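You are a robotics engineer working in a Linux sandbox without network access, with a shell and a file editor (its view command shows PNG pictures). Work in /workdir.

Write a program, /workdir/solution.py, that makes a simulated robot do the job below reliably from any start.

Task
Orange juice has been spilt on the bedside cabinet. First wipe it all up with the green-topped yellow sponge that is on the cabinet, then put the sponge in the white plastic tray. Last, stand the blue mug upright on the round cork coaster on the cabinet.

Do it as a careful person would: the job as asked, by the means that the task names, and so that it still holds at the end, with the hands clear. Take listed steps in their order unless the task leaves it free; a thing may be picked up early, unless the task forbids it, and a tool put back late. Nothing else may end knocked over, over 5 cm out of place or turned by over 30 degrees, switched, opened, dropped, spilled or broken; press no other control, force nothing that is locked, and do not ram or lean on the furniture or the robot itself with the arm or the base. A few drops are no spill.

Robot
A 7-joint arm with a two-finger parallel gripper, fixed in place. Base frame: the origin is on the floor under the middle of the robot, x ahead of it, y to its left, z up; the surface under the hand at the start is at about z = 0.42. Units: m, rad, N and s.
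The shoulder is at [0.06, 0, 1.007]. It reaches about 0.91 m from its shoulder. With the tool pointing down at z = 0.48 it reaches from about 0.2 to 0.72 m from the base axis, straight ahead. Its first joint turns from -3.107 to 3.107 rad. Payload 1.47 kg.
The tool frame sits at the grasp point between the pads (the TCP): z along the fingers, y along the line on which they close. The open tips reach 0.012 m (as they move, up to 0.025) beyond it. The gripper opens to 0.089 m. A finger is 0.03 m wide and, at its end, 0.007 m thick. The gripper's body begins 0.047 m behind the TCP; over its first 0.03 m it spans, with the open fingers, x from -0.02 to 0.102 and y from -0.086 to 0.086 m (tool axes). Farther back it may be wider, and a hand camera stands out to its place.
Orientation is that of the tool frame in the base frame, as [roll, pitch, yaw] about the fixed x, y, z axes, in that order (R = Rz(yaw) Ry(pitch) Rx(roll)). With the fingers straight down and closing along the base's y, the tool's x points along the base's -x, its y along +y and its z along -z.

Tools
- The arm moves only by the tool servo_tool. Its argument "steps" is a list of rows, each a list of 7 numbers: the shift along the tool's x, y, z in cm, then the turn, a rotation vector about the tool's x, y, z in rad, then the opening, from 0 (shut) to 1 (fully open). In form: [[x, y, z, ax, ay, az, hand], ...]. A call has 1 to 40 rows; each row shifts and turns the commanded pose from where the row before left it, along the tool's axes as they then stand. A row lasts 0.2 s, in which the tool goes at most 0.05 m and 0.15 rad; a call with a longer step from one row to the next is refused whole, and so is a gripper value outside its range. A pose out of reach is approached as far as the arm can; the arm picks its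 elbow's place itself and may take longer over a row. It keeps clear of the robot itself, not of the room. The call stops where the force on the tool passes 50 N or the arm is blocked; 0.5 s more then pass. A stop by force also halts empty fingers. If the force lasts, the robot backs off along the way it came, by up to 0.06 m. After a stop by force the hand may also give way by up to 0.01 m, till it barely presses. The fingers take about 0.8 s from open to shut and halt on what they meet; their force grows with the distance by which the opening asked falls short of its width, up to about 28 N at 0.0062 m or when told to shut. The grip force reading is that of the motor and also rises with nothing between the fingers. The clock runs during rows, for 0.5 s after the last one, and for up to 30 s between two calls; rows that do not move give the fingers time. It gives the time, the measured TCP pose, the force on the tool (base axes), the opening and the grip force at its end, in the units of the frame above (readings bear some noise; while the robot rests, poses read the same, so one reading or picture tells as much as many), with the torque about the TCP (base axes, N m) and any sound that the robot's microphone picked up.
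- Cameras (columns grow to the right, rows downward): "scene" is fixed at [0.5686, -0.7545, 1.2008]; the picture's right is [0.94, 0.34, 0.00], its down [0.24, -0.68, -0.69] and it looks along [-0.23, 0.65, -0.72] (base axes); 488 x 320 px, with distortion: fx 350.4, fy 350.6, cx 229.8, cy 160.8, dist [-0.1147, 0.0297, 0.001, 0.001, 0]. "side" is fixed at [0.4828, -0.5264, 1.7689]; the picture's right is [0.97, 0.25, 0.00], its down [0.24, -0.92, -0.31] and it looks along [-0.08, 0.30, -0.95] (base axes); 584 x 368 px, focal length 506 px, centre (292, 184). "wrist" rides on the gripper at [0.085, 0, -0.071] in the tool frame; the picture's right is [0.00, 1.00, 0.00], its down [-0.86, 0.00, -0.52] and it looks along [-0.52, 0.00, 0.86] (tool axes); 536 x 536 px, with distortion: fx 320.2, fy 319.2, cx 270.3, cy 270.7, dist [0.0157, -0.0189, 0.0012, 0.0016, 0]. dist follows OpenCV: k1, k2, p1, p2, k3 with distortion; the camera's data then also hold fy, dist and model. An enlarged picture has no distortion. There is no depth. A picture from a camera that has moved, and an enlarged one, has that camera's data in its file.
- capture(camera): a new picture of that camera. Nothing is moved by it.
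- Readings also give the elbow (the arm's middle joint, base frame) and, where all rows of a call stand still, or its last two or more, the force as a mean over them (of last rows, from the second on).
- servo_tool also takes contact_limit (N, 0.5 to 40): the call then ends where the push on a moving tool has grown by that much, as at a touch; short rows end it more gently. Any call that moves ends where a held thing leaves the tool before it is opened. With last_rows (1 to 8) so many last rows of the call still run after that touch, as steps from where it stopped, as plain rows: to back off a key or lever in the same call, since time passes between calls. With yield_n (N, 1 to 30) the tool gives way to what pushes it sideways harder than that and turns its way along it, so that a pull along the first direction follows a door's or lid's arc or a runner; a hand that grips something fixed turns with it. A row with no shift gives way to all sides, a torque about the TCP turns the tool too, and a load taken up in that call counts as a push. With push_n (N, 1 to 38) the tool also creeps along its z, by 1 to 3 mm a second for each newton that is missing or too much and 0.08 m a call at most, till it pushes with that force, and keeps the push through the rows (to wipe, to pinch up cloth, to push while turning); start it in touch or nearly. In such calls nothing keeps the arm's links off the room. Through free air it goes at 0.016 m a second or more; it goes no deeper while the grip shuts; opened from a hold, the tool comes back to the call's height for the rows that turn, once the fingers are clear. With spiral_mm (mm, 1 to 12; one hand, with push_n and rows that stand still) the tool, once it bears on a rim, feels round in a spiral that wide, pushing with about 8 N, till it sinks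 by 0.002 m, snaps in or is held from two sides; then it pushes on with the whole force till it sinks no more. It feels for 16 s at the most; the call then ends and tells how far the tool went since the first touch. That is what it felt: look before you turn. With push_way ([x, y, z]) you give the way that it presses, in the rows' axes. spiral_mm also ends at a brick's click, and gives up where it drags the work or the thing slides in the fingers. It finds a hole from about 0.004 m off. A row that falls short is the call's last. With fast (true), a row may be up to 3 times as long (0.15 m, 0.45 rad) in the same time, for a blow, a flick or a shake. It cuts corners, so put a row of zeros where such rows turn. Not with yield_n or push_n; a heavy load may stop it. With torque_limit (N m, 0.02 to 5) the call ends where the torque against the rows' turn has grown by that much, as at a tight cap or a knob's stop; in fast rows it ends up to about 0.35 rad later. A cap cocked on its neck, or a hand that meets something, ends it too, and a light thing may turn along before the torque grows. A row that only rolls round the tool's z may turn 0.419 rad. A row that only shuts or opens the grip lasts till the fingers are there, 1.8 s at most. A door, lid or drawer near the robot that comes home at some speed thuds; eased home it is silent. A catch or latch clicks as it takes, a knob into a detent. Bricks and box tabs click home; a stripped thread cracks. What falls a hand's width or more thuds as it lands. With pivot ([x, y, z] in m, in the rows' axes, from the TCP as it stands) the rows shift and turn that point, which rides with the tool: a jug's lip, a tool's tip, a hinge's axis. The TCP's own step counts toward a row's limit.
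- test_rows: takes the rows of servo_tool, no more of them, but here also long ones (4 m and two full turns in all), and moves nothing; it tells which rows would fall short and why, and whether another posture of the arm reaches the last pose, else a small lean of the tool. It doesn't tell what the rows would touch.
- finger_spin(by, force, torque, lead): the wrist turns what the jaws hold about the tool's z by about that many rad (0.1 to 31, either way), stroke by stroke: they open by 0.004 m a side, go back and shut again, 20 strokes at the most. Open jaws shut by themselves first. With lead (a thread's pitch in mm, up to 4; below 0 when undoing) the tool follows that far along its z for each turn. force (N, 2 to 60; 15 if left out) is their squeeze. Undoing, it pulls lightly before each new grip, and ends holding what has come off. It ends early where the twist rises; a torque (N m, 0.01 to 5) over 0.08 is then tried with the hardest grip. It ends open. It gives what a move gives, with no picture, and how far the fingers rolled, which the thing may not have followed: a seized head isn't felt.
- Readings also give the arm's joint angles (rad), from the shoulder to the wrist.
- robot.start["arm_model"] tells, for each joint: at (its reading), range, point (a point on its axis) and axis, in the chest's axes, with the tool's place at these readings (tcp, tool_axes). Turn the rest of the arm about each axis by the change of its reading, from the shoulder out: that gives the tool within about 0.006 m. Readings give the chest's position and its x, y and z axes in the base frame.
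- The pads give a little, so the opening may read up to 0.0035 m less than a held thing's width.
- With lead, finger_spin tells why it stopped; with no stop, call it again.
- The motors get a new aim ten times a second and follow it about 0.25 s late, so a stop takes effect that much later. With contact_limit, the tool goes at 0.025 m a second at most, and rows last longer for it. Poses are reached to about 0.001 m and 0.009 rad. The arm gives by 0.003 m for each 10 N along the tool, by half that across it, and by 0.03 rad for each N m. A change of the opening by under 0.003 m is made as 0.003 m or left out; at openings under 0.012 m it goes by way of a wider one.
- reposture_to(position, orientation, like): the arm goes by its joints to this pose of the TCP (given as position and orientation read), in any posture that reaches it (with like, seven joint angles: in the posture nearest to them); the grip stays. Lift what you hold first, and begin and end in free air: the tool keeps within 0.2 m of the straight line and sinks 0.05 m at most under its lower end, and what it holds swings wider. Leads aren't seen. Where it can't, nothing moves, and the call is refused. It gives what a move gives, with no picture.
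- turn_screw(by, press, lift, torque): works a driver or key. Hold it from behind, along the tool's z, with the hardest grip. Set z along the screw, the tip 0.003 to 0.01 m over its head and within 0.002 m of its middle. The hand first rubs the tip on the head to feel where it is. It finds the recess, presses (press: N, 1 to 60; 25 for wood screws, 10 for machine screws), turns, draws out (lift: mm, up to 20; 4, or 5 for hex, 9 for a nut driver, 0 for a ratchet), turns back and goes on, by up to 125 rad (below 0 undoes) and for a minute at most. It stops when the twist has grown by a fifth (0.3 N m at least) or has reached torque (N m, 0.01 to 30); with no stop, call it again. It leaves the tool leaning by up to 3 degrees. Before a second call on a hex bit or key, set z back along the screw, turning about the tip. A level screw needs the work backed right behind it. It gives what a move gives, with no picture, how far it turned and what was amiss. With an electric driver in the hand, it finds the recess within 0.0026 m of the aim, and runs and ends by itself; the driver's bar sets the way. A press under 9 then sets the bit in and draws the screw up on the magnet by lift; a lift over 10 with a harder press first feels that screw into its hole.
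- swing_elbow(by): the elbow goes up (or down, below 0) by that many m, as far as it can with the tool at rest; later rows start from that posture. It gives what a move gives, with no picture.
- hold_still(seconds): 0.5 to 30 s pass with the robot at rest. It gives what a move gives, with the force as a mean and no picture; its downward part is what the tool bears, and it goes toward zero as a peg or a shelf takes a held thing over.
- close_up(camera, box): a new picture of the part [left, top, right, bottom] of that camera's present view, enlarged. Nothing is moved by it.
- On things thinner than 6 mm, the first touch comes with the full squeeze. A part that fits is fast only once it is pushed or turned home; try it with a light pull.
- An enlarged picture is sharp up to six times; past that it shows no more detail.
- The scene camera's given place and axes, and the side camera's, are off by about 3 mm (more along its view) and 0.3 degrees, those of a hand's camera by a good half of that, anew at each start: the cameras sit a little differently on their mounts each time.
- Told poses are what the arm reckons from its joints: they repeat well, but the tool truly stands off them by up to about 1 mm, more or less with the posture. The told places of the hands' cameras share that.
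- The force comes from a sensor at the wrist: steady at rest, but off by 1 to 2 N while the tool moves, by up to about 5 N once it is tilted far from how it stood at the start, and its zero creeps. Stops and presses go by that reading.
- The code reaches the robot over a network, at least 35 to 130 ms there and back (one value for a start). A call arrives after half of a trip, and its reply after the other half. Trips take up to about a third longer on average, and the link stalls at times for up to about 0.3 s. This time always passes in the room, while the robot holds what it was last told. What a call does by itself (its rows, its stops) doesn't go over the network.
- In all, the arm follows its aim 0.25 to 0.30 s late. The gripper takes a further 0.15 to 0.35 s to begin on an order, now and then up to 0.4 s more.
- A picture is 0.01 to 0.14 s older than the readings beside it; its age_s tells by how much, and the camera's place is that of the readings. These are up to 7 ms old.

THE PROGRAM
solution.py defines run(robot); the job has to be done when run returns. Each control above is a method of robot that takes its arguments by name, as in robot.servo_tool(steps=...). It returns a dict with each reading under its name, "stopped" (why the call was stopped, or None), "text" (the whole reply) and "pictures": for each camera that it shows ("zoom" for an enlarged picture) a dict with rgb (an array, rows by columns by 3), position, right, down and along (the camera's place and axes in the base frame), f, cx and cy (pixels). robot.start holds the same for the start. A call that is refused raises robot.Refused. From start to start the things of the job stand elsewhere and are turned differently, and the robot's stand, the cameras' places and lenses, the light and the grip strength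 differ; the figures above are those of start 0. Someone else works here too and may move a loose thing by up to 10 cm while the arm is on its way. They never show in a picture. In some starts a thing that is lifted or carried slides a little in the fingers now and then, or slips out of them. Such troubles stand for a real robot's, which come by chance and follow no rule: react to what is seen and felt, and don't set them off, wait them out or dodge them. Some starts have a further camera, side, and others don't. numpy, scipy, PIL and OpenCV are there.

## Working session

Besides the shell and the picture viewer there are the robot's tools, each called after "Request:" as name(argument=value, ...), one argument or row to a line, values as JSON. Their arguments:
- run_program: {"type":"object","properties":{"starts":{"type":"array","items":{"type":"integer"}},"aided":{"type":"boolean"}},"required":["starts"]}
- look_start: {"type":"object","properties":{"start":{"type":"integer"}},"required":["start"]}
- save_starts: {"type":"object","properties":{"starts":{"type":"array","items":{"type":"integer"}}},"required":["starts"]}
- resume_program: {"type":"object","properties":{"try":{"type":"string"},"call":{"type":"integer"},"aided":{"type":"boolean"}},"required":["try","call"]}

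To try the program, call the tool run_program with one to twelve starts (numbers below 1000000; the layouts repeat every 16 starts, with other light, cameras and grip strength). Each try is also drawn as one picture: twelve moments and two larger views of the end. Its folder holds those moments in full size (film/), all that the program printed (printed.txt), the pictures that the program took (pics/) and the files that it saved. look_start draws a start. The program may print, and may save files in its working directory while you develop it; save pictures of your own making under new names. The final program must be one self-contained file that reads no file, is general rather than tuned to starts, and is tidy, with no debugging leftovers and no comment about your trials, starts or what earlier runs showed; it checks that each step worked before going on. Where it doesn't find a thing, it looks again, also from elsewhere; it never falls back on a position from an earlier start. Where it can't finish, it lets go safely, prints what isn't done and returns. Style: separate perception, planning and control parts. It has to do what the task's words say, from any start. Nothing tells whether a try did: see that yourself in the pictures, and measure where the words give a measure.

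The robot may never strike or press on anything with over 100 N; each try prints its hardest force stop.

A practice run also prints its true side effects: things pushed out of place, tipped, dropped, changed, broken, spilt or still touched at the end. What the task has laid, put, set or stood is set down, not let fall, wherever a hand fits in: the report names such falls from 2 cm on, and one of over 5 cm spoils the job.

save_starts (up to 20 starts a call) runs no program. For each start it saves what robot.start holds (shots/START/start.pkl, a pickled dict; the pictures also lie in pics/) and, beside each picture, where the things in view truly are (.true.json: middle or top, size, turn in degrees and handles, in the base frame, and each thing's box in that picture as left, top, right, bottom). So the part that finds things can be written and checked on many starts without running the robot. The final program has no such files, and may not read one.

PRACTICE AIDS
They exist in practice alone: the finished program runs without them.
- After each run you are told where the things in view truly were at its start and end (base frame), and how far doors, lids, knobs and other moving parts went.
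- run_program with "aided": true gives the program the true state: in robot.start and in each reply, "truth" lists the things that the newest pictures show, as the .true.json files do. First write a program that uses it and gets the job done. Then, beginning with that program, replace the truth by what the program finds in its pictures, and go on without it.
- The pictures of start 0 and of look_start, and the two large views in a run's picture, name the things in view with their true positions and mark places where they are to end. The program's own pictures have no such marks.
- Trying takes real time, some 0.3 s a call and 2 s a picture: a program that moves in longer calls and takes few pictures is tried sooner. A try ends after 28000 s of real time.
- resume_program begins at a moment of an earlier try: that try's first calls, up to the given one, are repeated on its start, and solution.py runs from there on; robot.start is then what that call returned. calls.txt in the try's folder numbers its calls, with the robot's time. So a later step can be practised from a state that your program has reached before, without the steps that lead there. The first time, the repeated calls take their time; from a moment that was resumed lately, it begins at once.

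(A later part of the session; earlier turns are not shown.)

```bash
cd /workdir && cat src/b_percept.py
```

```text
# ======================================================================================
# Perception: from pictures to places
# ======================================================================================

class View:
    """One picture with its camera, referred to a frame that is given in the base frame."""

    def __init__(self, picture, frame):
        self.rgb = np.asarray(picture["rgb"], np.float32)
        self.origin = frame.inward(picture["position"])
        axes = np.array([picture["right"], picture["down"], picture["along"]], float)
        self.axes = axes @ about_z(frame.yaw)
        self.focal = np.array([picture["f"], picture.get("fy", picture["f"])], float)
        self.centre = np.array([picture["cx"], picture["cy"]], float)
        self.dist = np.array(picture.get("dist", np.zeros(5)), float)
        self.clear = np.ones(self.rgb.shape[:2], np.uint8)

    def project(self, points):
        """The pixels of points; those far outside the field of view land outside the picture."""
        local = (np.asarray(points, float) - self.origin) @ self.axes.T
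        depth = np.maximum(local[..., 2], 1e-3)
        x, y = local[..., 0] / depth, local[..., 1] / depth
        r2 = np.minimum(x * x + y * y, 1.6)
        k1, k2, p1, p2, k3 = self.dist
        radial = 1 + r2 * (k1 + r2 * (k2 + r2 * k3))
        x, y = np.clip(x, -3, 3), np.clip(y, -3, 3)
        bent = np.stack([x * radial + 2 * p1 * x * y + p2 * (r2 + 2 * x * x),
                         y * radial + 2 * p2 * x * y + p1 * (r2 + 2 * y * y)], -1)
        return bent * self.focal + self.centre

    def outline(self, points):
        """The mask of the pixels that the convex hull of the points covers."""
        mask = np.zeros(self.clear.shape, np.uint8)
        hull = cv2.convexHull(np.round(self.project(points) * 8).astype(np.int32))
        return cv2.fillConvexPoly(mask, hull, 1, shift=3) > 0

    def hide(self, points):
        self.clear[self.outline(points)] = 0

    def sample(self, points):
        """The colours at a 2-D array of points, and which of the points are in sight."""
        pixels = self.project(points).astype(np.float32)
        rgb = cv2.remap(self.rgb, pixels, None, cv2.INTER_LINEAR, borderMode=cv2.BORDER_REPLICATE)
        return rgb, cv2.remap(self.clear, pixels, None, cv2.INTER_NEAREST) > 0


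class Map:
    """A view redrawn from straight above, true to scale at height z; rows run along x."""

    def __init__(self, view, z, size, cell, middle=Place()):
        self.cell, self.middle = cell, middle
        self.half = np.round(np.array(size) / 2 / cell).astype(int)
        x, y = np.meshgrid(*[np.arange(-n, n + 1) * cell for n in self.half], indexing="ij")
        self.points = middle.outward(np.stack([x, y, np.full_like(x, z)], -1))
        self.rgb, self.seen = view.sample(self.points)

    def place(self, row, column, yaw=0.0):
        x, y = (np.array([row, column]) - self.half) * self.cell
        return self.middle.compose(Place(x, y, yaw))

    def smooth(self, layer, sigma):
        return cv2.GaussianBlur(layer.astype(np.float32), (0, 0), sigma / self.cell)


def hues(rgb):
    """log(red / green) and log(green / blue): colour without brightness."""
    level = np.log(rgb + 4.0)
    return level[..., 0] - level[..., 1], level[..., 1] - level[..., 2]


def is_green(rgb):
    red, yellow = hues(rgb)
    return (red < -0.25) & (yellow > 0.1)


def is_yellow(rgb):
    red, yellow = hues(rgb)
    return (red < 0.25) & (yellow > 0.7)


def is_blue(rgb):
    red, yellow = hues(rgb)
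    return (yellow < -0.3) & (red + yellow < -0.55)


def blobs(mask, least=1):
    """The connected parts of a mask that have at least so many cells, largest first."""
    count, labels, stats, _ = cv2.connectedComponentsWithStats(mask.astype(np.uint8))
    order = sorted(range(1, count), key=lambda i: -stats[i, cv2.CC_STAT_AREA])
    return [labels == i for i in order if stats[i, cv2.CC_STAT_AREA] >= least]


def peak(layer):
    return np.unravel_index(np.argmax(layer), layer.shape)


def fit_rectangle(views, z, size, guess, reach, turns, cell, bright):
    """The place near guess where a level rectangle best fits straight edges, and its score (0 to 1).

    It is tried at the given turns (in degrees).  With bright, only edges that are brighter on the inner side count.
    """
    best = (guess, 0.0)
    half = np.round(np.array(size) / 2 / cell).astype(int)
    steps = int(round(reach / cell))
    for turn in turns:
        score = 0.0
        for view in views:
            top = Map(view, z, np.array(size) + 2 * reach + 8 * cell, cell, replace(guess, yaw=guess.yaw + math.radians(turn)))
            level = top.smooth(np.log(top.rgb.min(-1) + 8.0), 0.7 * cell)
            usable = ndimage.binary_erosion(top.seen, iterations=2)
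            for axis in (0, 1):
                step = (np.roll(level, -1, axis) - np.roll(level, 1, axis)) * usable
                step = ndimage.uniform_filter1d(step, int(0.04 / cell) | 1, axis=1 - axis)
                for side in (-1, 1):
                    edge = np.tanh(np.maximum(-side * step, 0) / 0.3 if bright else np.abs(step) / 0.15)
                    edge = ndimage.uniform_filter1d(edge, 2 * half[1 - axis] + 1, axis=1 - axis)
                    row, column = top.half + side * half * np.eye(2, dtype=int)[axis]
                    score = score + edge[row - steps:row + steps + 1, column - steps:column + steps + 1]
        score /= 4 * len(views)
        index = peak(score)
        if score[index] > best[1]:
            best = (top.place(*(top.half + index - steps)), float(score[index]))
    return best


def fit_circle(top, layer, radius, gap, contrast):
    """Where a circle best parts high values of the layer within it from low ones around it.

    Gives the place, the mean fit (up to 1) of the part in sight and that part's share.
    """
    total, count, directions = 0.0, 0.0, 48
    for angle in np.arange(directions) * 2 * math.pi / directions:
        shifts = [tuple(-np.round(r * unit(angle) / top.cell).astype(int)) for r in (radius - gap, radius + gap)]
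        inner, outer = (np.roll(layer, shift, (0, 1)) for shift in shifts)
        usable = np.roll(top.seen, shifts[0], (0, 1)) & np.roll(top.seen, shifts[1], (0, 1))
        total = total + np.tanh((inner - outer) / contrast) * usable
        count = count + usable
    border = int((radius + gap) / top.cell) + 1
    score = np.zeros_like(layer)
    score[border:-border, border:-border] = top.smooth(total, 0.8 * top.cell)[border:-border, border:-border]
    index = peak(score)
    return top.place(*index), float(total[index] / max(count[index], 1)), float(count[index] / directions)


def on_cabinet(points, margin=0.0):
    return np.all(np.abs(np.asarray(points)[..., :2]) < np.array(CABINET_SIZE) / 2 + margin, -1)


def find_tray(views, guess=None):
    """The tray's place by its white rim, near guess or anywhere within the arm's reach."""
    z = TOP_Z + TRAY_HEIGHT
    if guess is None:
        guess, _ = fit_rectangle(views, z, TRAY_SIZE, Place(0.4, 0.0), 0.55, range(-90, 90, 5), 0.007, True)
    else:
        guess, _ = fit_rectangle(views, z, TRAY_SIZE, guess, 0.12, range(-30, 31, 5), 0.005, True)
    tray, score = fit_rectangle(views, z, TRAY_SIZE, guess, 0.02, range(-4, 5), 0.003, True)
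    return tray if score > 0.35 else None


def find_cabinet(views, guess):
    """The cabinet's place by the edges of its top."""
    guess, _ = fit_rectangle(views, TOP_Z, CABINET_SIZE, guess, 0.1, range(-8, 9), 0.004, False)
    cabinet, score = fit_rectangle(views, TOP_Z, CABINET_SIZE, guess, 0.01, np.arange(-1.5, 1.6, 0.5), 0.002, False)
    return cabinet if score > 0.25 else None


def find_sponge(view, floor=TOP_Z):
    """The place of the sponge, lying wholly in sight on a surface of the given height; yaw is along it."""
    top = Map(view, floor + SPONGE_SIZE[2] - 0.0035, np.add(CABINET_SIZE, 0.06), 0.0015)
    green = ndimage.binary_opening(is_green(top.smooth(top.rgb, 0.001)) & top.seen, iterations=2)
    for blob in blobs(green, 0.6 * SPONGE_SIZE[0] * SPONGE_SIZE[1] / top.cell ** 2):
        (row, column), sides, angle = cv2.minAreaRect(np.argwhere(blob).astype(np.float32))
        error = np.sort(sides)[::-1] * top.cell - SPONGE_SIZE[:2]
        if np.all(error > -0.008) and np.all(error < 0.014):
            return top.place(row, column, math.radians(angle + (90 if sides[1] > sides[0] else 0)))
    return None


def holds_sponge(view, pose, hold):
    """Whether the sponge shows between the fingers and ahead of them."""
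    ahead, aside = np.meshgrid(np.linspace(-0.01, 0.02, 7), np.linspace(-0.012, 0.012, 5))
    face = np.stack([ahead * math.cos(hold.heading), aside, np.full_like(ahead, SPONGE_SIZE[2] - 0.003)], -1)
    rgb, _ = view.sample(pose.outward(hold.inward(face)))
    return (is_green(rgb) | is_yellow(rgb)).mean() > 0.6


def find_coaster(view, least_share=0.7):
    """The coaster's place by its round edge, of which at least that share has to be in sight."""
    coaster = Place()
    for size, cell in ((np.add(CABINET_SIZE, 0.04), 0.002), ((0.125, 0.125), 0.0008)):
        top = Map(view, TOP_Z + COASTER_HEIGHT - 0.001, size, cell, coaster)
        rgb = top.smooth(top.rgb, 0.0012)
        top.seen &= ~ndimage.binary_dilation(is_blue(rgb), iterations=round(0.002 / cell))
        if not top.seen.any():
            return None
        orange = (rgb[..., 0] - rgb[..., 2]) / (np.median(rgb[top.seen, 0]) + 10.0)
        coaster, quality, share = fit_circle(top, orange, COASTER_RADIUS, 0.003, 0.2)
    return coaster if quality > 0.6 and share > least_share else None


def find_juice(view, known=None):
    """The points of the cabinet's top that are orange with juice, and a map of what was in sight.

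    Specks count only near a puddle or near the known wet points.
    """
    top = Map(view, TOP_Z, CABINET_SIZE, 0.002)
    top.seen &= on_cabinet(top.points, -0.004)
    if top.seen.sum() < 500:
        return np.empty((0, 2)), top
    red, green, blue = np.moveaxis(top.smooth(top.rgb, 0.0015), -1, 0)
    scale = np.median(red[top.seen]) + 10.0
    orange, reddish = [(layer - np.median(layer[top.seen])) / scale for layer in (red - blue, red - green)]
    wet = top.seen & (orange > 0.13) & (reddish > 0.06) & (reddish > 0.2 * orange) & (green > blue)
    puddles = sum(blobs(wet, 0.0002 / top.cell ** 2), np.zeros_like(wet))
    if known is not None:
        puddles[tuple((np.round(known / top.cell).astype(int) + top.half).T)] = True
    near = ndimage.distance_transform_edt(~puddles) * top.cell < 0.05 if puddles.any() else puddles
    wet = sum(blobs(wet & near, 4), np.zeros_like(wet))
    return top.points[ndimage.binary_fill_holes(wet), :2], top


def spot_mug(view):
    """The rough place of the mug, by its blue."""
    top = Map(view, TOP_Z + 0.55 * MUG_HEIGHT, np.add(CABINET_SIZE, 0.1), 0.002)
    blue = is_blue(top.smooth(top.rgb, 0.0015)) & top.seen
    parts = blobs(ndimage.binary_closing(blue, iterations=3), 0.0001 / top.cell ** 2)
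    return top.place(*np.argwhere(parts[0]).mean(0)) if parts else None


def find_rim(view, near, floor=TOP_Z):
    """The place of the upright mug by the edge between its white lip and its blue side."""
    for size, cell in ((0.25, 0.0008), (0.1, 0.0003)):
        top = Map(view, floor + MUG_HEIGHT - 0.001, (size, size), cell, replace(near, yaw=0.0))
        whiteness = top.smooth(np.log(top.rgb[..., 0] + 8.0), 0.0006)
        near, quality, share = fit_circle(top, whiteness, MUG_RADIUS - 0.0005, 0.0016, 0.3)
    return near if quality > 0.55 and share > 0.6 else None


def find_handle(view, mug, floor=TOP_Z):
    """Which way the handle points, from the blue that shows outside the mug's body."""
    body = view.outline(standing(MUG_BODY, mug, floor, (1.06, 1.06, 1.0)))
    angles = np.radians(np.arange(0, 360, 2))
    points = np.array([standing(MUG_HANDLE, replace(mug, yaw=angle), floor) for angle in angles])
    rgb, seen = view.sample(points)
    pixels = view.project(points).astype(np.float32)
    seen &= cv2.remap(body.astype(np.uint8), pixels, None, cv2.INTER_NEAREST) == 0
    votes = ndimage.gaussian_filter1d((is_blue(rgb) & seen).sum(1).astype(float), 2.5, mode="wrap")
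    return wrap(float(angles[np.argmax(votes)])) if votes.max() > 1.0 else None


def find_mug(view, floor=TOP_Z):
    """The place of the upright mug; yaw is where its handle points."""
    rough = spot_mug(view)
    mug = rough and find_rim(view, rough, floor)
    handle = mug and find_handle(view, mug, floor)
    return None if handle is None else replace(mug, yaw=handle)


def measure_hold(view, pose, hold):
    """How the mug now sits between the fingers, by the edges of its lip and foot; None if they are not there.

    The mug may have slid in the plane of the pads and tilted about the line on which they close.
    """
    level = np.log(view.rgb + 8.0)
    whiteness = 2 * level[..., 0] - level[..., 2]
    lip = hold.inward(rings(MUG_RADIUS - 0.0008, (MUG_HEIGHT - 0.001,), 48))
    foot = hold.inward([(*(MUG_RADIUS * unit(hold.heading - angle)), 0.003) for angle in np.linspace(-1.1, 1.1, 20)])

    def fits(slides, gap):
        ahead, drop, tilt = slides.T[..., None]
        layer, contrasts = cv2.GaussianBlur(whiteness, (0, 0), gap / 2), []
        for edge in (lip, foot):
            x = np.cos(tilt) * edge[:, 0] + np.sin(tilt) * edge[:, 2] + ahead
            z = np.cos(tilt) * edge[:, 2] - np.sin(tilt) * edge[:, 0] + drop
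            pixels = view.project(pose.outward(np.stack([x, np.broadcast_to(edge[:, 1], x.shape), z], -1)))
            tangent = np.gradient(pixels, axis=1)
            normal = tangent[..., ::-1] * (1, -1) / np.linalg.norm(tangent, axis=-1, keepdims=True)
            light, dark = (cv2.remap(layer, (pixels + side * gap * normal).astype(np.float32), None, cv2.INTER_LINEAR,
                                     borderMode=cv2.BORDER_REPLICATE) for side in (1, -1))
            contrasts.append(np.tanh(np.maximum(light - dark, 0) / 0.8))
        return np.hstack(contrasts).mean(1) - 2.0 * slides[:, 2] ** 2

    slides = np.array(list(itertools.product(np.arange(-0.02, 0.021, 0.0015), np.arange(-0.008, 0.04, 0.0015), np.arange(-0.27, 0.28, 0.03))))
    best = slides[np.argmax(fits(slides, 5.0))]
    slides = best + np.array(list(itertools.product(np.linspace(-1, 1, 13), repeat=3))) * (0.003, 0.003, 0.05)
    quality = fits(slides, 3.0)
    if quality.max() < 0.3:
        return None
    ahead, drop, tilt = slides[np.argmax(quality)]
    rotation = hold.rotation @ Rotation.from_rotvec((0.0, -tilt, 0.0)).as_matrix()
    return Pose.of(hold.position - rotation @ (ahead, 0.0, drop), rotation)
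```

```bash
cd /workdir && cat src/c_plan.py
```

```text
# ======================================================================================
# Planning: holds, strokes and routes that keep clear of the room
# ======================================================================================

FAR = 3.0
# Obstacles are boxes, each from its low corner to its high one.
FURNITURE = np.array([
    [(0.203, -FAR, 0.0), (FAR, FAR, FAR)],  # wall
    [(0.187, -0.14, 0.49), (FAR, 0.105, 0.605)],  # switch panel
    [(0.188, 0.335, 0.0), (FAR, FAR, FAR)],  # headboard, which bulges in three steps
    [(0.176, 0.335, 0.56), (FAR, FAR, FAR)],
    [(0.167, 0.335, 0.63), (FAR, FAR, FAR)],
    [(-FAR, 0.412, 0.0), (FAR, FAR, 0.667)],  # bed
    [(-FAR, -FAR, 0.0), (-0.203, -0.2, 0.662)],  # sofa
    [(0.0, -0.36, 0.0), (0.19, -0.2, 0.5)],  # telephone
])
MOUNTING_PLATE = np.array([[(-0.15, -0.2, 0.7), (0.15, 0.2, 0.74)]])
MUG_BOX = np.array([[(-0.04, -0.04, 0.0), (0.078, 0.04, TOP_Z + MUG_HEIGHT)]])

SHOULDER = (0.06, 0.0, 1.007)
ARM_LENGTH, WRIST_BEHIND, WRIST_ASIDE = 0.64, 0.247, 0.076
TWIST_LIMIT, SWIVEL_LIMIT = 2.9, 0.4
# The wrist's housing about the tool's axis, with room for it to swivel either way.
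WRIST_SHAPE = np.vstack([(rings(0.045, (-0.078, -0.01, 0.055), 8) + (WRIST_ASIDE, 0.0, 0.0))
                         @ Rotation.from_rotvec((0.0, swivel, 0.0)).as_matrix() for swivel in (-SWIVEL_LIMIT, SWIVEL_LIMIT)])

SPONGE_HOLD_HEIGHT, SPONGE_HOLD_OPENING = 0.035, 0.042
LANE_SPACING, STROKE_OVERRUN = 0.02, 0.025
TURNS = np.radians(np.arange(0, 360, 5))
NO_ROOM = 3.0


def tray_walls():
    x, y, z = TRAY_SIZE[0] / 2, TRAY_SIZE[1] / 2, TOP_Z + TRAY_HEIGHT
    return np.array([[(-x, -y, 0), (TRAY_WALL - x, y, z)], [(x - TRAY_WALL, -y, 0), (x, y, z)],
                     [(-x, -y, 0), (x, TRAY_WALL - y, z)], [(-x, y - TRAY_WALL, 0), (x, y, z)]])


TRAY_WALLS = tray_walls()


def box_distance(points, boxes):
    """The least distance from the points to the boxes; below 0 inside one."""
    outside = np.maximum(boxes[:, :1] - points, points - boxes[:, 1:])
    return float((np.linalg.norm(np.maximum(outside, 0), axis=-1) + np.minimum(outside.max(-1), 0)).min())


def crowding(clearance, wanted=0.025):
    """A cost that is 0 with the wanted clearance, 1 at a touch, and rises steeply past that."""
    return max(0.0, 1 - clearance / wanted) ** 2 + max(0.0, -clearance) * 500


def between(start, goal, stride, turn):
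    """The poses on the straight way from start to goal, the goal included."""
    first, change = np.array(astuple(start)), np.subtract(astuple(goal), astuple(start))
    count = max(1, math.ceil(np.linalg.norm(change[:3]) / stride), math.ceil(np.linalg.norm(change[3:]) / turn))
    return [Pose(*(first + change * (i + 1) / count)) for i in range(count)]


def through(poses, stride, turn):
    """The poses on the way from the first of these poses through all the others."""
    return [pose for start, goal in zip(poses, poses[1:]) for pose in between(start, goal, stride, turn)]


def shifts_up_to(most):
    return [np.zeros(2)] + [most * share * unit(angle) for share in (0.25, 0.5, 0.75, 1.0) for angle in TURNS[::6]]


class Room:
    """The cabinet's surroundings, the arm's reach in them and where things were last seen."""

    def __init__(self, cabinet):
        self.cabinet = cabinet
        self.shoulder = cabinet.inward(SHOULDER)
        self.tray = self.coaster = self.sponge = self.mug = None

    def in_tray(self, place):
        return bool(np.all(np.abs(self.tray.inward((place.x, place.y, 0.0))[:2]) < np.array(TRAY_SIZE) / 2 - TRAY_WALL))

    def floor(self, place):
        """The height of the surface under a thing at this place."""
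        if self.in_tray(place):
            return TOP_Z + TRAY_FLOOR
        on_coaster = self.coaster is not None and place.distance(self.coaster) < COASTER_RADIUS
        return TOP_Z + COASTER_HEIGHT * on_coaster

    def azimuth(self, pose):
        return math.atan2(pose.y - self.shoulder[1], pose.x - self.shoulder[0])

    def twist(self, pose):
        return wrap(pose.heading - self.azimuth(pose))

    def unwound(self, pose):
        """The same pose, with the heading counted so that the wrist is twisted by at most half a turn."""
        return replace(pose, heading=self.azimuth(pose) + self.twist(pose))

    def wrist(self, pose):
        """Where the wrist sits on the tool's axis, and its axes: towards the shoulder, along the tool and sideways."""
        along = pose.rotation[:, 2]
        origin = pose.position - WRIST_BEHIND * along
        back = self.shoulder - origin - (self.shoulder - origin) @ along * along
        back /= np.linalg.norm(back)
        return origin, np.array([back, along, np.cross(along, back)])

    def reaches(self, pose):
        origin, axes = self.wrist(pose)
        return np.linalg.norm(origin + WRIST_ASIDE * axes[0] - self.shoulder) < ARM_LENGTH and abs(self.twist(pose)) < TWIST_LIMIT

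    def gap(self, points):
        """How far the points are from the nearest obstacle."""
        gaps = [box_distance(points, FURNITURE), box_distance(self.cabinet.outward(points), MOUNTING_PLATE)]
        gaps += [box_distance(place.inward(points), boxes) for place, boxes in ((self.tray, TRAY_WALLS), (self.mug, MUG_BOX)) if place]
        return min(gaps)

    def clearance(self, pose, shape):
        """How far the wrist and a shape that rides on the tool are from the nearest obstacle."""
        origin, axes = self.wrist(pose)
        return self.gap(np.vstack([pose.outward(shape), origin + WRIST_SHAPE @ axes]))

    def cost(self, pose, shape):
        """How awkward a pose is; from NO_ROOM on it is out of the question."""
        if not self.reaches(pose):
            return 1000.0
        return crowding(self.clearance(pose, shape)) + 0.5 * max(0.0, abs(self.twist(pose)) - 2.6)

    def eased(self, pose, shape, most):
        """The pose, shifted sideways by no more than most to gain clearance and be in reach."""
        return pose.shifted(*min(shifts_up_to(most), key=lambda shift: self.cost(pose.shifted(*shift), shape)
                                 + 0.05 * math.hypot(*shift) / most))


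def plan_route(room, start, goal, shape, height):
    """Waypoints up to at least that height and on to open air near the goal, and from there to the goal.

    The hand turns in the open, along the middle of the cabinet.
    """
    goal = room.unwound(goal)
    z = max(start.z, goal.z, height)
    up, over = (room.eased(pose.at(z), shape, 0.04) if z > pose.z + 0.005 else pose for pose in (start, goal))
    options = [([up], [over, goal])] if abs(goal.heading - start.heading) < 0.3 and abs(goal.y - start.y) < 0.12 else []
    for x, limit in itertools.product((0.0, -0.04, 0.04), (0.26, 0.2, 0.1)):
        first, last = (replace(pose, x=x, y=float(np.clip(pose.y, -limit, limit))) for pose in (up, over))
        options.append(([up, first, last], [over, goal]))

    def cost(option):
        poses = through([start, *option[0], *option[1]], 0.025, 0.2)
        return np.mean(sorted(crowding(room.clearance(pose, shape), 0.04) for pose in poses)[-4:]) + 0.002 * len(poses)

    return min(options, key=cost)


def plan_view(room, target, z, ahead, shape, like):
    """A pose at height z from which the hand's camera has the target so far ahead of the fingers."""
    options = [room.unwound(Pose(*(np.asarray(target) - ahead * unit(like.heading + turn)), z, like.heading + turn, lean))
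               for turn in TURNS[::6] for lean in (0.0, -0.25, 0.25)]
    best = min(options, key=lambda pose: room.cost(pose, shape) + abs(pose.lean) + 0.03 * abs(pose.heading - like.heading))
    return room.eased(best, shape, 0.08)


def plan_sponge_hold(room, sponge, wet):
    """A hold across the sponge's width that also suits wiping the wet points, and the opening to go in with."""
    corners = [] if wet is None else list(itertools.product(*zip(wet.min(0), wet.max(0))))
    closed, options = hand_shape(SPONGE_HOLD_OPENING), []
    for lean in (0.0, -0.15, 0.15, -0.3, 0.3, -0.4):
        wiping = min(max((room.cost(Pose(x, y, TOP_Z + SPONGE_HOLD_HEIGHT, turn, lean), closed) for x, y in corners), default=0.0)
                     for turn in TURNS[::9])
        for opening, turn, roll, aside in itertools.product((FULL_OPENING, 0.08, 0.072), (0.0, math.pi),
                                                            (0.0, -0.12, 0.12, -0.24, 0.24), (0.0, -0.004, 0.004)):
            hold = Pose(0.0, aside, SPONGE_HOLD_HEIGHT, turn, lean, roll)
            pose, slack = hold.on(sponge, room.floor(sponge)), (opening - SPONGE_SIZE[1]) / 2 - abs(aside)
            taking = room.cost(pose, hand_shape(opening))
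            cost = taking + min(wiping, 2.0) + crowding(slack, 0.012) + abs(lean) + 2 * abs(roll) + 0.01 * abs(room.twist(pose))
            options.append((cost, taking, hold, opening))
    _, taking, hold, opening = min(options, key=lambda option: option[0])
    if taking > NO_ROOM:
        raise Setback("there is no room to take the sponge")
    return hold, opening


def plan_strokes(room, wet, hold, shape, like):
    """The corners of a zigzag of overlapping strokes that takes the sponge lengthwise over all the wet points."""

    def allowed(place):
        pose, sole = hold.on(place, TOP_Z), standing(SPONGE_SHAPE, place)[:, :2]
        if room.coaster is not None and np.linalg.norm(sole - room.coaster.xy, axis=1).min() < COASTER_RADIUS + 0.008:
            return False
        return on_cabinet(place.xy, -0.02) and room.reaches(pose) and room.clearance(pose, shape) > 0.01

    def lay_out(yaw):
        axes = np.array([unit(yaw), unit(yaw + math.pi / 2)])
        along, across = axes @ wet.T
        corners, cover = [], np.zeros(len(wet))
        for lane in np.linspace(across.min(), across.max(), math.ceil(np.ptp(across) / LANE_SPACING) + 1):
            under = np.abs(across - lane) < 0.025
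            if not under.any():
                continue
            stops = np.arange(along[under].min() - STROKE_OVERRUN, along[under].max() + STROKE_OVERRUN + 0.005, 0.006)
            places = [Place(*((stop, lane) @ axes), yaw) for stop in stops]
            free = blobs(np.array([[allowed(place) for place in places]]), 4)
            if free:
                first, last = np.flatnonzero(free[0])[[0, -1]]
                corners += [places[first], places[last]][::-1 if len(corners) % 4 else 1]
                cover += under * np.clip(np.minimum(along - stops[first], stops[last] - along) / 0.04 + 1, 0, 1)
        poses = [room.unwound(hold.on(place, TOP_Z)) for place in corners]
        if not poses:
            return -math.inf, poses
        joins = min(room.clearance(pose, shape) for pose in through(poses, 0.02, 0.1))
        return np.minimum(cover, 1).mean() + 0.1 * np.minimum(cover, 2).mean() - 0.02 * crowding(joins) - 0.002 * abs(poses[0].heading - like.heading), poses

    poses = max((lay_out(yaw) for yaw in TURNS[::9]), key=lambda option: option[0])[1]
    if not poses:
        raise Setback("there is no room to wipe")
    return poses


def plan_mug_spot(room, coaster):
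    """Where the mug is to stand: on the coaster's middle, or as near to it as the furniture allows."""
    spots = [Place(*(coaster.xy + shift)) for shift in shifts_up_to(0.006)]
    return min(spots, key=lambda spot: crowding(room.gap(standing(MUG_BODY, spot)), 0.012) + 10 * spot.distance(coaster))


def plan_landing(room, spot, hold, shape, like, turns=TURNS):
    """The pose at which to set a held thing of that shape down at the spot, and its cost."""
    options = []
    for turn in turns:
        place = replace(spot, yaw=like.heading - hold.heading + turn)
        pose = room.unwound(hold.on(place, room.floor(place)))
        cost = room.cost(pose, hand_shape(FULL_OPENING)) + crowding(room.gap(standing(shape, place, room.floor(place))))
        options.append((pose, cost + 0.005 * abs(pose.heading - like.heading)))
    return min(options, key=lambda option: option[1])


def plan_free_spot(room, hold, like):
    """A bare and roomy place on the cabinet where the mug can be set down and taken anew."""
    spots = [Place(x, y) for x in np.arange(-0.12, 0.11, 0.03) for y in np.arange(-0.3, 0.31, 0.03)]
    spots = [spot for spot in spots if not room.in_tray(spot) and room.gap(standing(MUG_BODY, spot)) > 0.05
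             and (room.coaster is None or spot.distance(room.coaster) > COASTER_RADIUS + MUG_RADIUS + 0.015)]
    if not spots:
        raise Setback("there is no free place for the mug")
    return min(spots, key=lambda spot: plan_landing(room, spot, hold, HANDLE_SHAPE, like, TURNS[::6])[1]
               + np.mean([min(room.cost(hold.on(replace(spot, yaw=turn), TOP_Z), hand_shape(FULL_OPENING)), 1.0) for turn in TURNS[::9]]))


def plan_mug_hold(room, mug, spot):
    """A hold round the mug's body, clear of its handle, with which it can best be taken and stood at the spot."""
    shape, options = hand_shape(FULL_OPENING), []
    handle_costs = np.array([crowding(room.gap(standing(HANDLE_SHAPE, replace(spot, yaw=turn)))) for turn in TURNS])
    for lean in np.arange(-4, 7) * 0.1:
        height = 0.06 + 0.025 * abs(lean)
        hand_costs = np.array([room.cost(Pose(spot.x, spot.y, room.floor(spot) + height, turn, lean), shape) for turn in TURNS])
        for steps, turn in enumerate(TURNS):
            if abs(math.sin(turn)) < 0.78:
                hold = Pose(0.0, 0.0, height, wrap(turn), lean)
                taking = room.cost(hold.on(mug, room.floor(mug)), shape)
                landing = min((hand_costs + np.roll(handle_costs, steps)).min(), NO_ROOM)
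                options.append((taking + landing + 0.5 * lean ** 2 + 0.3 * math.sin(turn) ** 4, taking, hold))
    _, taking, hold = min(options, key=lambda option: option[0])
    if taking > NO_ROOM:
        raise Setback("there is no room to take the mug")
    return hold
```

```bash
cd /workdir && cat dev/src_v1/d_control.py dev/src_v1/e_job.py dev/log.py dev/build.sh
```

```text
# ======================================================================================
# Control: the arm, the gripper and the cameras
# ======================================================================================

TRAVEL_Z = 0.6
ROWS_PER_CALL = 40


class Arm:
    """Takes the tool through poses of the cabinet's frame, and knows what it holds."""

    def __init__(self, robot):
        self.robot, self.readings = robot, robot.start
        self.room = Room(Place())
        self.asked_opening = FULL_OPENING
        self.load = None

    @property
    def pose(self):
        """The measured pose; its heading tells which way round the wrist is twisted."""
        cabinet, joints = self.room.cabinet, self.readings["joint angles"]
        rotation = about_z(-cabinet.yaw) @ Rotation.from_euler("xyz", self.readings["orientation"]).as_matrix()
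        pose = Pose.of(cabinet.inward(self.readings["position"]), rotation)
        twisted = self.room.azimuth(pose) - joints[4] - joints[6]
        return replace(pose, heading=twisted + wrap(pose.heading - twisted))

    @property
    def opening(self):
        return self.readings["opening"]

    @property
    def shape(self):
        hand = hand_shape(min(self.opening, FULL_OPENING))
        return hand if self.load is None else np.vstack([hand, self.load])

    def look(self, camera="wrist"):
        """A new picture, with the fingers and what they hold marked as hiding what is behind them."""
        view = View(self.robot.capture(camera=camera)["pictures"][camera], self.room.cabinet)
        pose = self.pose
        for side in (-1, 1):
            view.hide(pose.outward(finger_shape(min(self.opening, FULL_OPENING), side) * (1.3, 1.0, 1.0) + (0, 0, 0.003)))
        if camera != "wrist":
            view.hide(pose.outward(HAND_BODY))
        return view

    def follow(self, start, poses, **options):
        """Run through closely spaced poses, a row for each; gives the reason if the robot stops short."""
        rows = []
        for last, pose in zip([start] + poses, poses):
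            shift = last.rotation.T @ (pose.position - last.position)
            turn = Rotation.from_matrix(last.rotation.T @ pose.rotation).as_rotvec()
            rows.append([float(value) for value in (*(100 * shift), *turn, self.asked_opening / FULL_OPENING)])
        for first in range(0, len(rows), ROWS_PER_CALL):
            self.readings = self.robot.servo_tool(steps=rows[first:first + ROWS_PER_CALL], **options)
            if self.readings["stopped"]:
                return self.readings["stopped"]
        return None

    def move(self, *goals, stride=0.04):
        """Go through free air along straight lines."""
        start = self.pose
        poses = [pose for a, b in zip((start,) + goals, goals) for pose in between(a, b, stride, 0.13)]
        stop = self.follow(start, poses + poses[-1:] * 2)
        if stop:
            raise Setback(f"the arm stopped on its way: {stop}")
        if np.abs(self.pose.outward(np.eye(3) * 0.1) - goals[-1].outward(np.eye(3) * 0.1)).max() > 0.012:
            raise Setback("the arm did not get where it was sent")

    def travel(self, goal, height=TRAVEL_Z):
        self.move(*self.room.route(self.pose, goal, self.shape, height), stride=0.04 if self.load is None else 0.03)

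    def feel(self, goal, force):
        """Go slowly towards the goal; tells whether something was touched with that force on the way."""
        start = self.pose
        poses = between(start, replace(goal, heading=start.heading + wrap(goal.heading - start.heading)), 0.004, 0.03)
        return self.follow(start, poses + poses[-1:], contact_limit=force) is not None

    def grip(self, opening):
        self.asked_opening = opening
        pose = self.pose
        self.follow(pose, [pose] * 3)

    def rub(self, strokes, force):
        """Press straight down with a steady force and slide through the given poses."""
        start = self.pose
        goals = [pose.at(start.z) for pose in strokes]
        poses = [pose for a, b in zip([start] + goals, goals) for pose in between(a, b, WIPE_STRIDE, 0.1)]
        stop = self.follow(start, [start] * 4 + poses + poses[-1:], push_n=force, push_way=[float(v) for v in -start.rotation[2]])
        if stop:
            raise Setback(f"the wiping stopped: {stop}")


# ======================================================================================
# The job
# ======================================================================================

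OVERVIEW = Pose(0.0, 0.26, 0.8, math.pi / 2)
LOOKOUTS = [Pose(-0.02, 0.22, 0.74, math.pi / 2), Pose(-0.08, -0.26, 0.72, 0.0), Pose(-0.03, 0.0, 0.74, 0.0),
            Pose(0.0, 0.24, 0.7, 0.9 * math.pi), Pose(-0.05, -0.22, 0.72, -math.pi / 2)]
CARRY_Z = 0.525
WIPE_FORCE = 5.0


class Job:
    def __init__(self, robot):
        self.robot, self.arm = robot, Arm(robot)
        self.sponge = self.sponge_grip = self.spill = None

    @property
    def room(self):
        return self.arm.room

    def search(self, name, finder, lookouts=()):
        """Look for a thing from one place after another."""
        for pose in [*lookouts, *LOOKOUTS]:
            self.arm.travel(self.room.eased(pose, self.arm.shape, 0.12))
            found = finder(self.arm.look())
            if found is not None:
                return found
        raise Setback(f"the {name} is nowhere to be seen")

    def get_bearings(self):
        arm = self.arm
        tray = find_tray([View(picture, Place()) for picture in self.robot.start["pictures"].values()])
        if tray is None:
            raise Setback("the tray is nowhere to be seen")
        arm.room = Room(tray if unit(tray.yaw) @ tray.xy > 0 else replace(tray, yaw=wrap(tray.yaw + math.pi)))
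        arm.travel(OVERVIEW)
        view = arm.look()
        cabinet = find_cabinet([view], Place())
        if cabinet is None:
            raise Setback("the cabinet's edges are not to be seen")
        arm.room = Room(self.room.cabinet.compose(cabinet))
        view = arm.look()
        self.room.tray = find_tray([view], Place())
        self.room.coaster = find_coaster(view)
        self.sponge = find_sponge(view)
        self.spill = self.juice_in(view)

    def juice_in(self, view):
        room = self.room
        view.hide(standing(TRAY_SHAPE, room.tray, scale=1.04))
        if room.coaster is not None:
            view.hide(standing(COASTER_SHAPE, room.coaster, scale=1.15))
        if self.arm.load is not None:
            view.hide(self.arm.pose.outward(self.arm.load * 1.2))
        elif self.sponge is not None:
            view.hide(standing(SPONGE_SHAPE, self.sponge, scale=1.15))
        return find_juice(view, self.spill)[0]

    def take_sponge(self):
        arm = self.arm
        sponge = self.sponge or self.search("sponge", find_sponge)
        self.sponge = None
        for _ in range(4):
            grip, opening = plan_sponge_grip(self.room, sponge)
            arm.asked_opening = opening
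            arm.travel(grip.at(0.55))
            planned, sponge = sponge, find_sponge(arm.look()) or self.search("sponge", find_sponge)
            turn = wrap(2 * (sponge.yaw - planned.yaw)) / 2
            if sponge.distance(planned) < 0.008 and abs(turn) < 0.1:
                break
        else:
            raise Setback("the sponge does not stay put")
        grip = self.room.unwound(replace(grip.shifted(*(sponge.xy - planned.xy)), heading=grip.heading + turn))
        arm.move(grip.shifted(dz=0.045))
        if arm.feel(grip, 5.0):
            raise Setback("the fingers met something beside the sponge")
        arm.grip(SPONGE_GRIP_OPENING)
        self.sponge_grip = replace(grip, roll=0.0)
        arm.load = carried(SPONGE_SHAPE, sponge, TOP_Z, self.sponge_grip)
        arm.move(grip.shifted(dz=0.04), self.sponge_grip.shifted(dz=0.08), stride=0.02)
        arm.look()

    def wipe_up(self):
        arm = self.arm
        self.take_sponge()
        wet = self.spill
        for _ in range(4):
            strokes = plan_strokes(self.room, wet, self.sponge_grip, arm.shape)
            path = [pose for stroke in strokes for pose in stroke]
            arm.travel(path[0].shifted(dz=0.03), 0.54)
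            arm.feel(path[0].shifted(dz=-0.01), 2.0)
            arm.rub(path[1:] + path[-2::-1] + path[1:], WIPE_FORCE)
            arm.travel(plan_view(self.room, self.spill.mean(0), 0.7, 0.05, arm.shape, arm.pose))
            wet = self.juice_in(arm.look())
            if not len(wet):
                return
        raise Setback("some juice is left")

    def stow_sponge(self):
        arm, tray = self.arm, self.room.tray
        heading = min((arm.pose.heading + k * math.pi / 4 for k in (0, 1, -1, 2, -2)),
                      key=lambda h: self.room.cost(Pose(tray.x, tray.y, 0.55, h, self.sponge_grip.lean), arm.shape))
        hover = Pose(tray.x, tray.y, 0.55, heading, self.sponge_grip.lean)
        arm.travel(hover)
        arm.move(arm.pose.at(0.51))
        if not arm.feel(hover.at(0.45), 2.0):
            raise Setback("the sponge did not touch down in the tray")
        arm.grip(FULL_OPENING)
        arm.load = None
        arm.move(arm.pose.at(0.66))
        arm.look()

    def stand_mug(self):
        arm, room = self.arm, self.room
        rough = spot_mug(arm.look("scene"))
        mug = self.search("mug", find_mug, [] if rough is None else [Pose(rough.x, rough.y, 0.72, 0.0)])
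        spot = plan_mug_spot(room, room.coaster)
        for _ in range(4):
            grip, cost = plan_mug_grip(room, mug, spot)
            arm.travel(grip.at(0.57))
            planned, view = mug, arm.look()
            mug = find_rim(view, planned)
            if mug is not None and mug.distance(planned) < 0.008:
                mug = replace(mug, yaw=planned.yaw)
                break
            mug = self.search("mug", find_mug, [Pose(planned.x, planned.y, 0.72, 0.0)])
        grip = room.unwound(grip.shifted(*(mug.xy - planned.xy)))
        arm.move(grip.shifted(dz=0.055))
        if arm.feel(grip, 4.0):
            raise Setback("the fingers met the mug's rim")
        arm.grip(0.0)
        arm.load = carried(MUG_SHAPE, mug, TOP_Z, grip)
        arm.look()
        carry_z = CARRY_Z + MUG_GRIP_HEIGHT
        arm.move(grip.at(carry_z), stride=0.015)
        arm.look()
        landing, _ = plan_mug_landing(room, spot, TOP_Z + COASTER_HEIGHT + MUG_GRIP_HEIGHT, grip.lean, mug.yaw - grip.heading)
        landing = room.unwound(landing)
        arm.travel(room.eased(landing.at(carry_z), arm.shape, 0.03), carry_z)
        view = arm.look()
        arm.move(room.eased(landing.shifted(dz=0.04), arm.shape, 0.01), stride=0.01)
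        arm.feel(landing.shifted(dz=0.025), 3.0)
        if not arm.feel(landing.shifted(dz=-0.015), 3.0):
            raise Setback("the mug did not touch down")
        arm.look()
        arm.grip(FULL_OPENING)
        arm.load = None
        arm.move(arm.pose.shifted(dz=0.05), stride=0.015)
        arm.travel(plan_view(room, spot.xy, 0.7, 0.05, arm.shape, arm.pose))
        arm.look()


def run(robot):
    job = Job(robot)
    try:
        job.get_bearings()
        job.wipe_up()
        job.stow_sponge()
        job.stand_mug()
    except Setback as trouble:
        print("Not done:", trouble)


# ---- development logging ----
_run = run
_LOG = []
def _print(*a): _LOG.append(' '.join(str(x) for x in a))
class _Spy:
    def __init__(self, robot):
        self._r = robot; self.start = robot.start; self.Refused = robot.Refused; self.n = 0; self.pics = []; self.seen = {}
        self.note(robot.start)
    def note(self, r):
        for t in r.get("truth") or []:
            c = t.get("centre") or t.get("top")
            if c is None: continue
            o = self.seen.get(t["name"])
            if o is None or np.linalg.norm(np.subtract(o, c)) > 0.004:
                if o is not None: _print("      truth", t["name"], np.round(_JOB[0].room.cabinet.inward(c), 3).tolist(), t.get("yaw"), "tilt", t.get("tilt"))
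                self.seen[t["name"]] = c
    def __getattr__(self, name):
        f = getattr(self._r, name)
        def g(**k):
            import inspect
            r = f(**k); self.n += 1
            st = [x.function for x in inspect.stack()[1:7] if x.function not in ("follow", "run", "g")]
            who = "<".join(st[:3])
            if "position" in r:
                a = _JOB[0].arm; old = a.readings; a.readings = r; p = a.pose; a.readings = old
                _print(f"{self.n} t{r['time']:.0f} {who} n{len(k.get('steps', []))} [{p.x:.3f} {p.y:.3f} {p.z:.3f} h{math.degrees(p.heading):.0f} l{p.lean:.2f}] o{r['opening']:.4f} g{r['grasp_force']:.0f} F{np.round(r['ft_force'], 1).tolist()} J{np.round(r['joint angles'], 1).tolist()}", (r["stopped"] or "")[:110])
                if "short" in r["text"] or "sound" in r["text"] or "heard" in r["text"]: _print("     TEXT", r["text"][:600].replace("\n", " | "))
            else:
                _print(f"{self.n} {who} {name} {k}")
                if r.get("pictures"): self.pics.append((self.n, who, r["pictures"], r.get("truth"), {x: y for x, y in _JOB[0].arm.readings.items() if x not in ("truth", "pictures")}, astuple(_JOB[0].room.cabinet)))
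            self.note(r)
            return r
        return g
_JOB = []
_init = Job.__init__
def _i(self, robot): _init(self, robot); _JOB[:] = [self]
Job.__init__ = _i
def run(robot):
    import pickle
    spy = _Spy(robot)
    try: _run(spy)
    finally:
        pickle.dump(spy.pics, open("looks.pkl", "wb")); open("log.txt", "w").write("\n".join(_LOG) + "\n")
cd /workdir; cat src/[a-e]_*.py > dev/core.py; cat dev/core.py "$@" > solution.py
```

```bash
cd /workdir && cat dev/t3.py dev/geo.py dev/sheet.py dev/fk.py; ls runs runs/* | head -80; nproc
```

```text
import sys,time; sys.path.insert(0,'dev')
from geo import *; from core import *
D=np.degrees
wet=np.array([(x,y) for x in np.arange(-0.14,-0.05,0.004) for y in np.arange(0.21,0.335,0.004) if np.hypot(x+0.095,y-0.26)<0.047 or np.hypot(x+0.11,y-0.322)<0.012])
for s in range(16):
    T=things(s); ct=Place(*T['tray'],T['yaw']).compose(Place(-0.005,0.01)); I=lambda k:ct.inward([*T[k],0])[:2]
    room=Room(ct); room.tray=Place(*I('tray')); room.coaster=Place(*I('coaster'))
    sp=Place(*I('sponge'),T['syaw']-ct.yaw); mug=Place(*I('mug'),T['handle']-ct.yaw)
    t0=time.time(); h,op=plan_sponge_hold(room,sp,wet); t1=time.time(); g=room.unwound(h.on(sp,TOP_Z)); h2=replace(h,roll=0,y=0)
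    shape=np.vstack([hand_shape(0.042),h2.inward(SPONGE_SHAPE)])
    st=plan_strokes(room,wet,h2,shape,g); t2=time.time()
    spot=plan_mug_spot(room,room.coaster); mh=plan_mug_hold(room,mug,spot); t3=time.time(); pk=room.unwound(mh.on(mug,TOP_Z))
    pl,c=plan_landing(room,spot,mh,HANDLE_SHAPE,pk); fs=plan_free_spot(room,mh,pk); t4=time.time()
    H=hand_shape(FULL_OPENING)
    print(s,'sp h%d l%.2f r%.2f op%.3f cl%.3f'%(D(wrap(g.heading)),g.lean,g.roll,op,room.clearance(g,hand_shape(op))),'| wipe h%d n%d'%(D(st[0].heading),len(st)),np.array([p.position[:2] for p in st]).min(0).round(2),np.array([p.position[:2] for p in st]).max(0).round(2),
      '| mug h%d l%.1f d%d cl%.3f'%(D(wrap(pk.heading)),pk.lean,D(-mh.heading),room.clearance(pk,H)),
      '| land h%d tw%d cl%.3f mug%.3f c%.2f'%(D(wrap(pl.heading)),D(room.twist(pl)),room.clearance(pl,H),room.gap(pl.outward(mh.inward(MUG_SHAPE))),c),fs.xy.round(2),'t %.1f %.1f %.1f %.1f'%(t1-t0,t2-t1,t3-t2,t4-t3))
import numpy as np, cv2, json
def load(f):
    f=f.replace('.png','')
    c=json.load(open(f+'.json')); c['rgb']=cv2.imread(f+'.png')[:,:,::-1].copy(); return c
def KD(c):
    return np.array([[c['f'],0,c['cx']],[0,c.get('fy',c['f']),c['cy']],[0,0,1.]]), np.array(c.get('dist',[0]*5),float)
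def Rc(c): return np.array([c['right'],c['down'],c['along']],float)
def proj(c,P):
    P=np.atleast_2d(np.array(P,float)); K,D=KD(c); q=(P-np.array(c['position']))@Rc(c).T
    return cv2.projectPoints(q,np.zeros(3),np.zeros(3),K,D)[0].reshape(-1,2)
def rays(c,uv):
    K,D=KD(c); n=cv2.undistortPoints(np.array(uv,float).reshape(-1,1,2),K,D).reshape(-1,2)
    return np.c_[n,np.ones(len(n))]@Rc(c)
def onplane(c,uv,p0,n):
    r=rays(c,uv); o=np.array(c['position']); n=np.array(n,float); t=((np.array(p0)-o)@n)/(r@n); return o+r*t[:,None]
def tri(*obs):
    A=np.zeros((3,3));b=np.zeros(3)
    for c,uv in obs:
        r=rays(c,[uv])[0]; r/=np.linalg.norm(r); M=np.eye(3)-np.outer(r,r); A+=M; b+=M@np.array(c['position'])
    return np.linalg.solve(A,b)
def ortho(c,o,ex,ey,w,h,res,grid=None):
    i,j=np.meshgrid(np.arange(w),np.arange(h))
    P=np.array(o)+i.reshape(-1,1)*res*np.array(ex)+j.reshape(-1,1)*res*np.array(ey)
    uv=proj(c,P).reshape(h,w,2).astype(np.float32)
    return cv2.remap(c['rgb'],uv[...,0],uv[...,1],cv2.INTER_CUBIC)
import pickle, glob, os
def things(s):
    T={}
    for f in glob.glob(f'shots/{s}/pics/000_*.true.json'):
        for t in json.load(open(f))['things']:
            if 'centre' in t or t['name'] not in T: T[t['name']]=t
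    co=T['coaster']; tr=T['white plastic tray']; m=T['mug']; sp=T['sponge']
    h=np.radians(m['yaw']); c=np.array(sp['corners'])[:,:2]
    e=max([c[1]-c[0],c[2]-c[1]],key=np.linalg.norm)
    return dict(coaster=np.array(co.get('centre',co.get('top'))[:2]),tray=np.array(tr['centre'][:2]),yaw=np.radians(tr['yaw']+90),
      mug=np.array(m['centre'][:2])-0.019*np.array([np.cos(h),np.sin(h)]),handle=h,sponge=np.array(sp['centre'][:2]),syaw=np.arctan2(e[1],e[0]))
def start(s): return pickle.load(open(f'shots/{s}/start.pkl','rb'))
SH=sorted(int(x) for x in os.listdir('shots'))
import sys,cv2,numpy as np,glob
out=sys.argv[1]; cols=int(sys.argv[2]); w=int(sys.argv[3]); fs=sys.argv[4:]
ims=[]
for f in fs:
    im=cv2.imread(f); s=w/max(im.shape[:2]); im=cv2.resize(im,None,fx=s,fy=s,interpolation=cv2.INTER_AREA if s<1 else cv2.INTER_CUBIC)
    ims.append((f,im))
H=max(i.shape[0] for _,i in ims); tiles=[]
for f,im in ims:
    c=np.zeros((H,w,3),np.uint8); c[:im.shape[0],:im.shape[1]]=im[:H,:w]
    cv2.putText(c,'/'.join(f.replace('pics/','').replace('.png','').split('/')[-2:]),(4,16),0,0.5,(0,255,255),1); tiles.append(c)
while len(tiles)%cols: tiles.append(np.zeros((H,w,3),np.uint8))
cv2.imwrite(out,np.vstack([np.hstack(tiles[i:i+cols]) for i in range(0,len(tiles),cols)]))
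import numpy as np
from scipy.spatial.transform import Rotation
def fk(model, q, chest=(0,0,1.007)):
    P=np.array(model['point'],float)+chest; A=np.array(model['axis'],float); T=np.array(model['tcp'])+chest; X=np.array(model['tool_axes'],float)
    for i in range(7):
        R=Rotation.from_rotvec(A[i]*(q[i]-model['at'][i])).as_matrix()
        P[i+1:]=(P[i+1:]-P[i])@R.T+P[i]; A[i+1:]=A[i+1:]@R.T; T=R@(T-P[i])+P[i]; X=X@R.T
    return P,A,T,X
runs:
002_start0
003_start0
004_start0
005_start0
006_start0
008_start0
009_start10
009_start12
009_start13
009_start3
009_start5
009_start9
010_start0
011_start1
011_start2
011_start3
011_start4
011_start5
011_start6
012_start0

runs/002_start0:
calls.txt
film
film.png
pics
printed.txt
solution.py

runs/003_start0:
calls.txt
film
film.png
pics
printed.txt
solution.py

runs/004_start0:
calls.txt
film
film.png
pics
printed.txt
solution.py

runs/005_start0:
calls.txt
film
film.png
pics
printed.txt
solution.py

runs/006_start0:
calls.txt
film
film.png
pics
printed.txt
solution.py

runs/008_start0:
calls.txt
film
film.png
pics
printed.txt
solution.py

runs/009_start10:
calls.txt
film
film.png
pics
printed.txt
solution.py
survey.pkl

runs/009_start12:
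2
```

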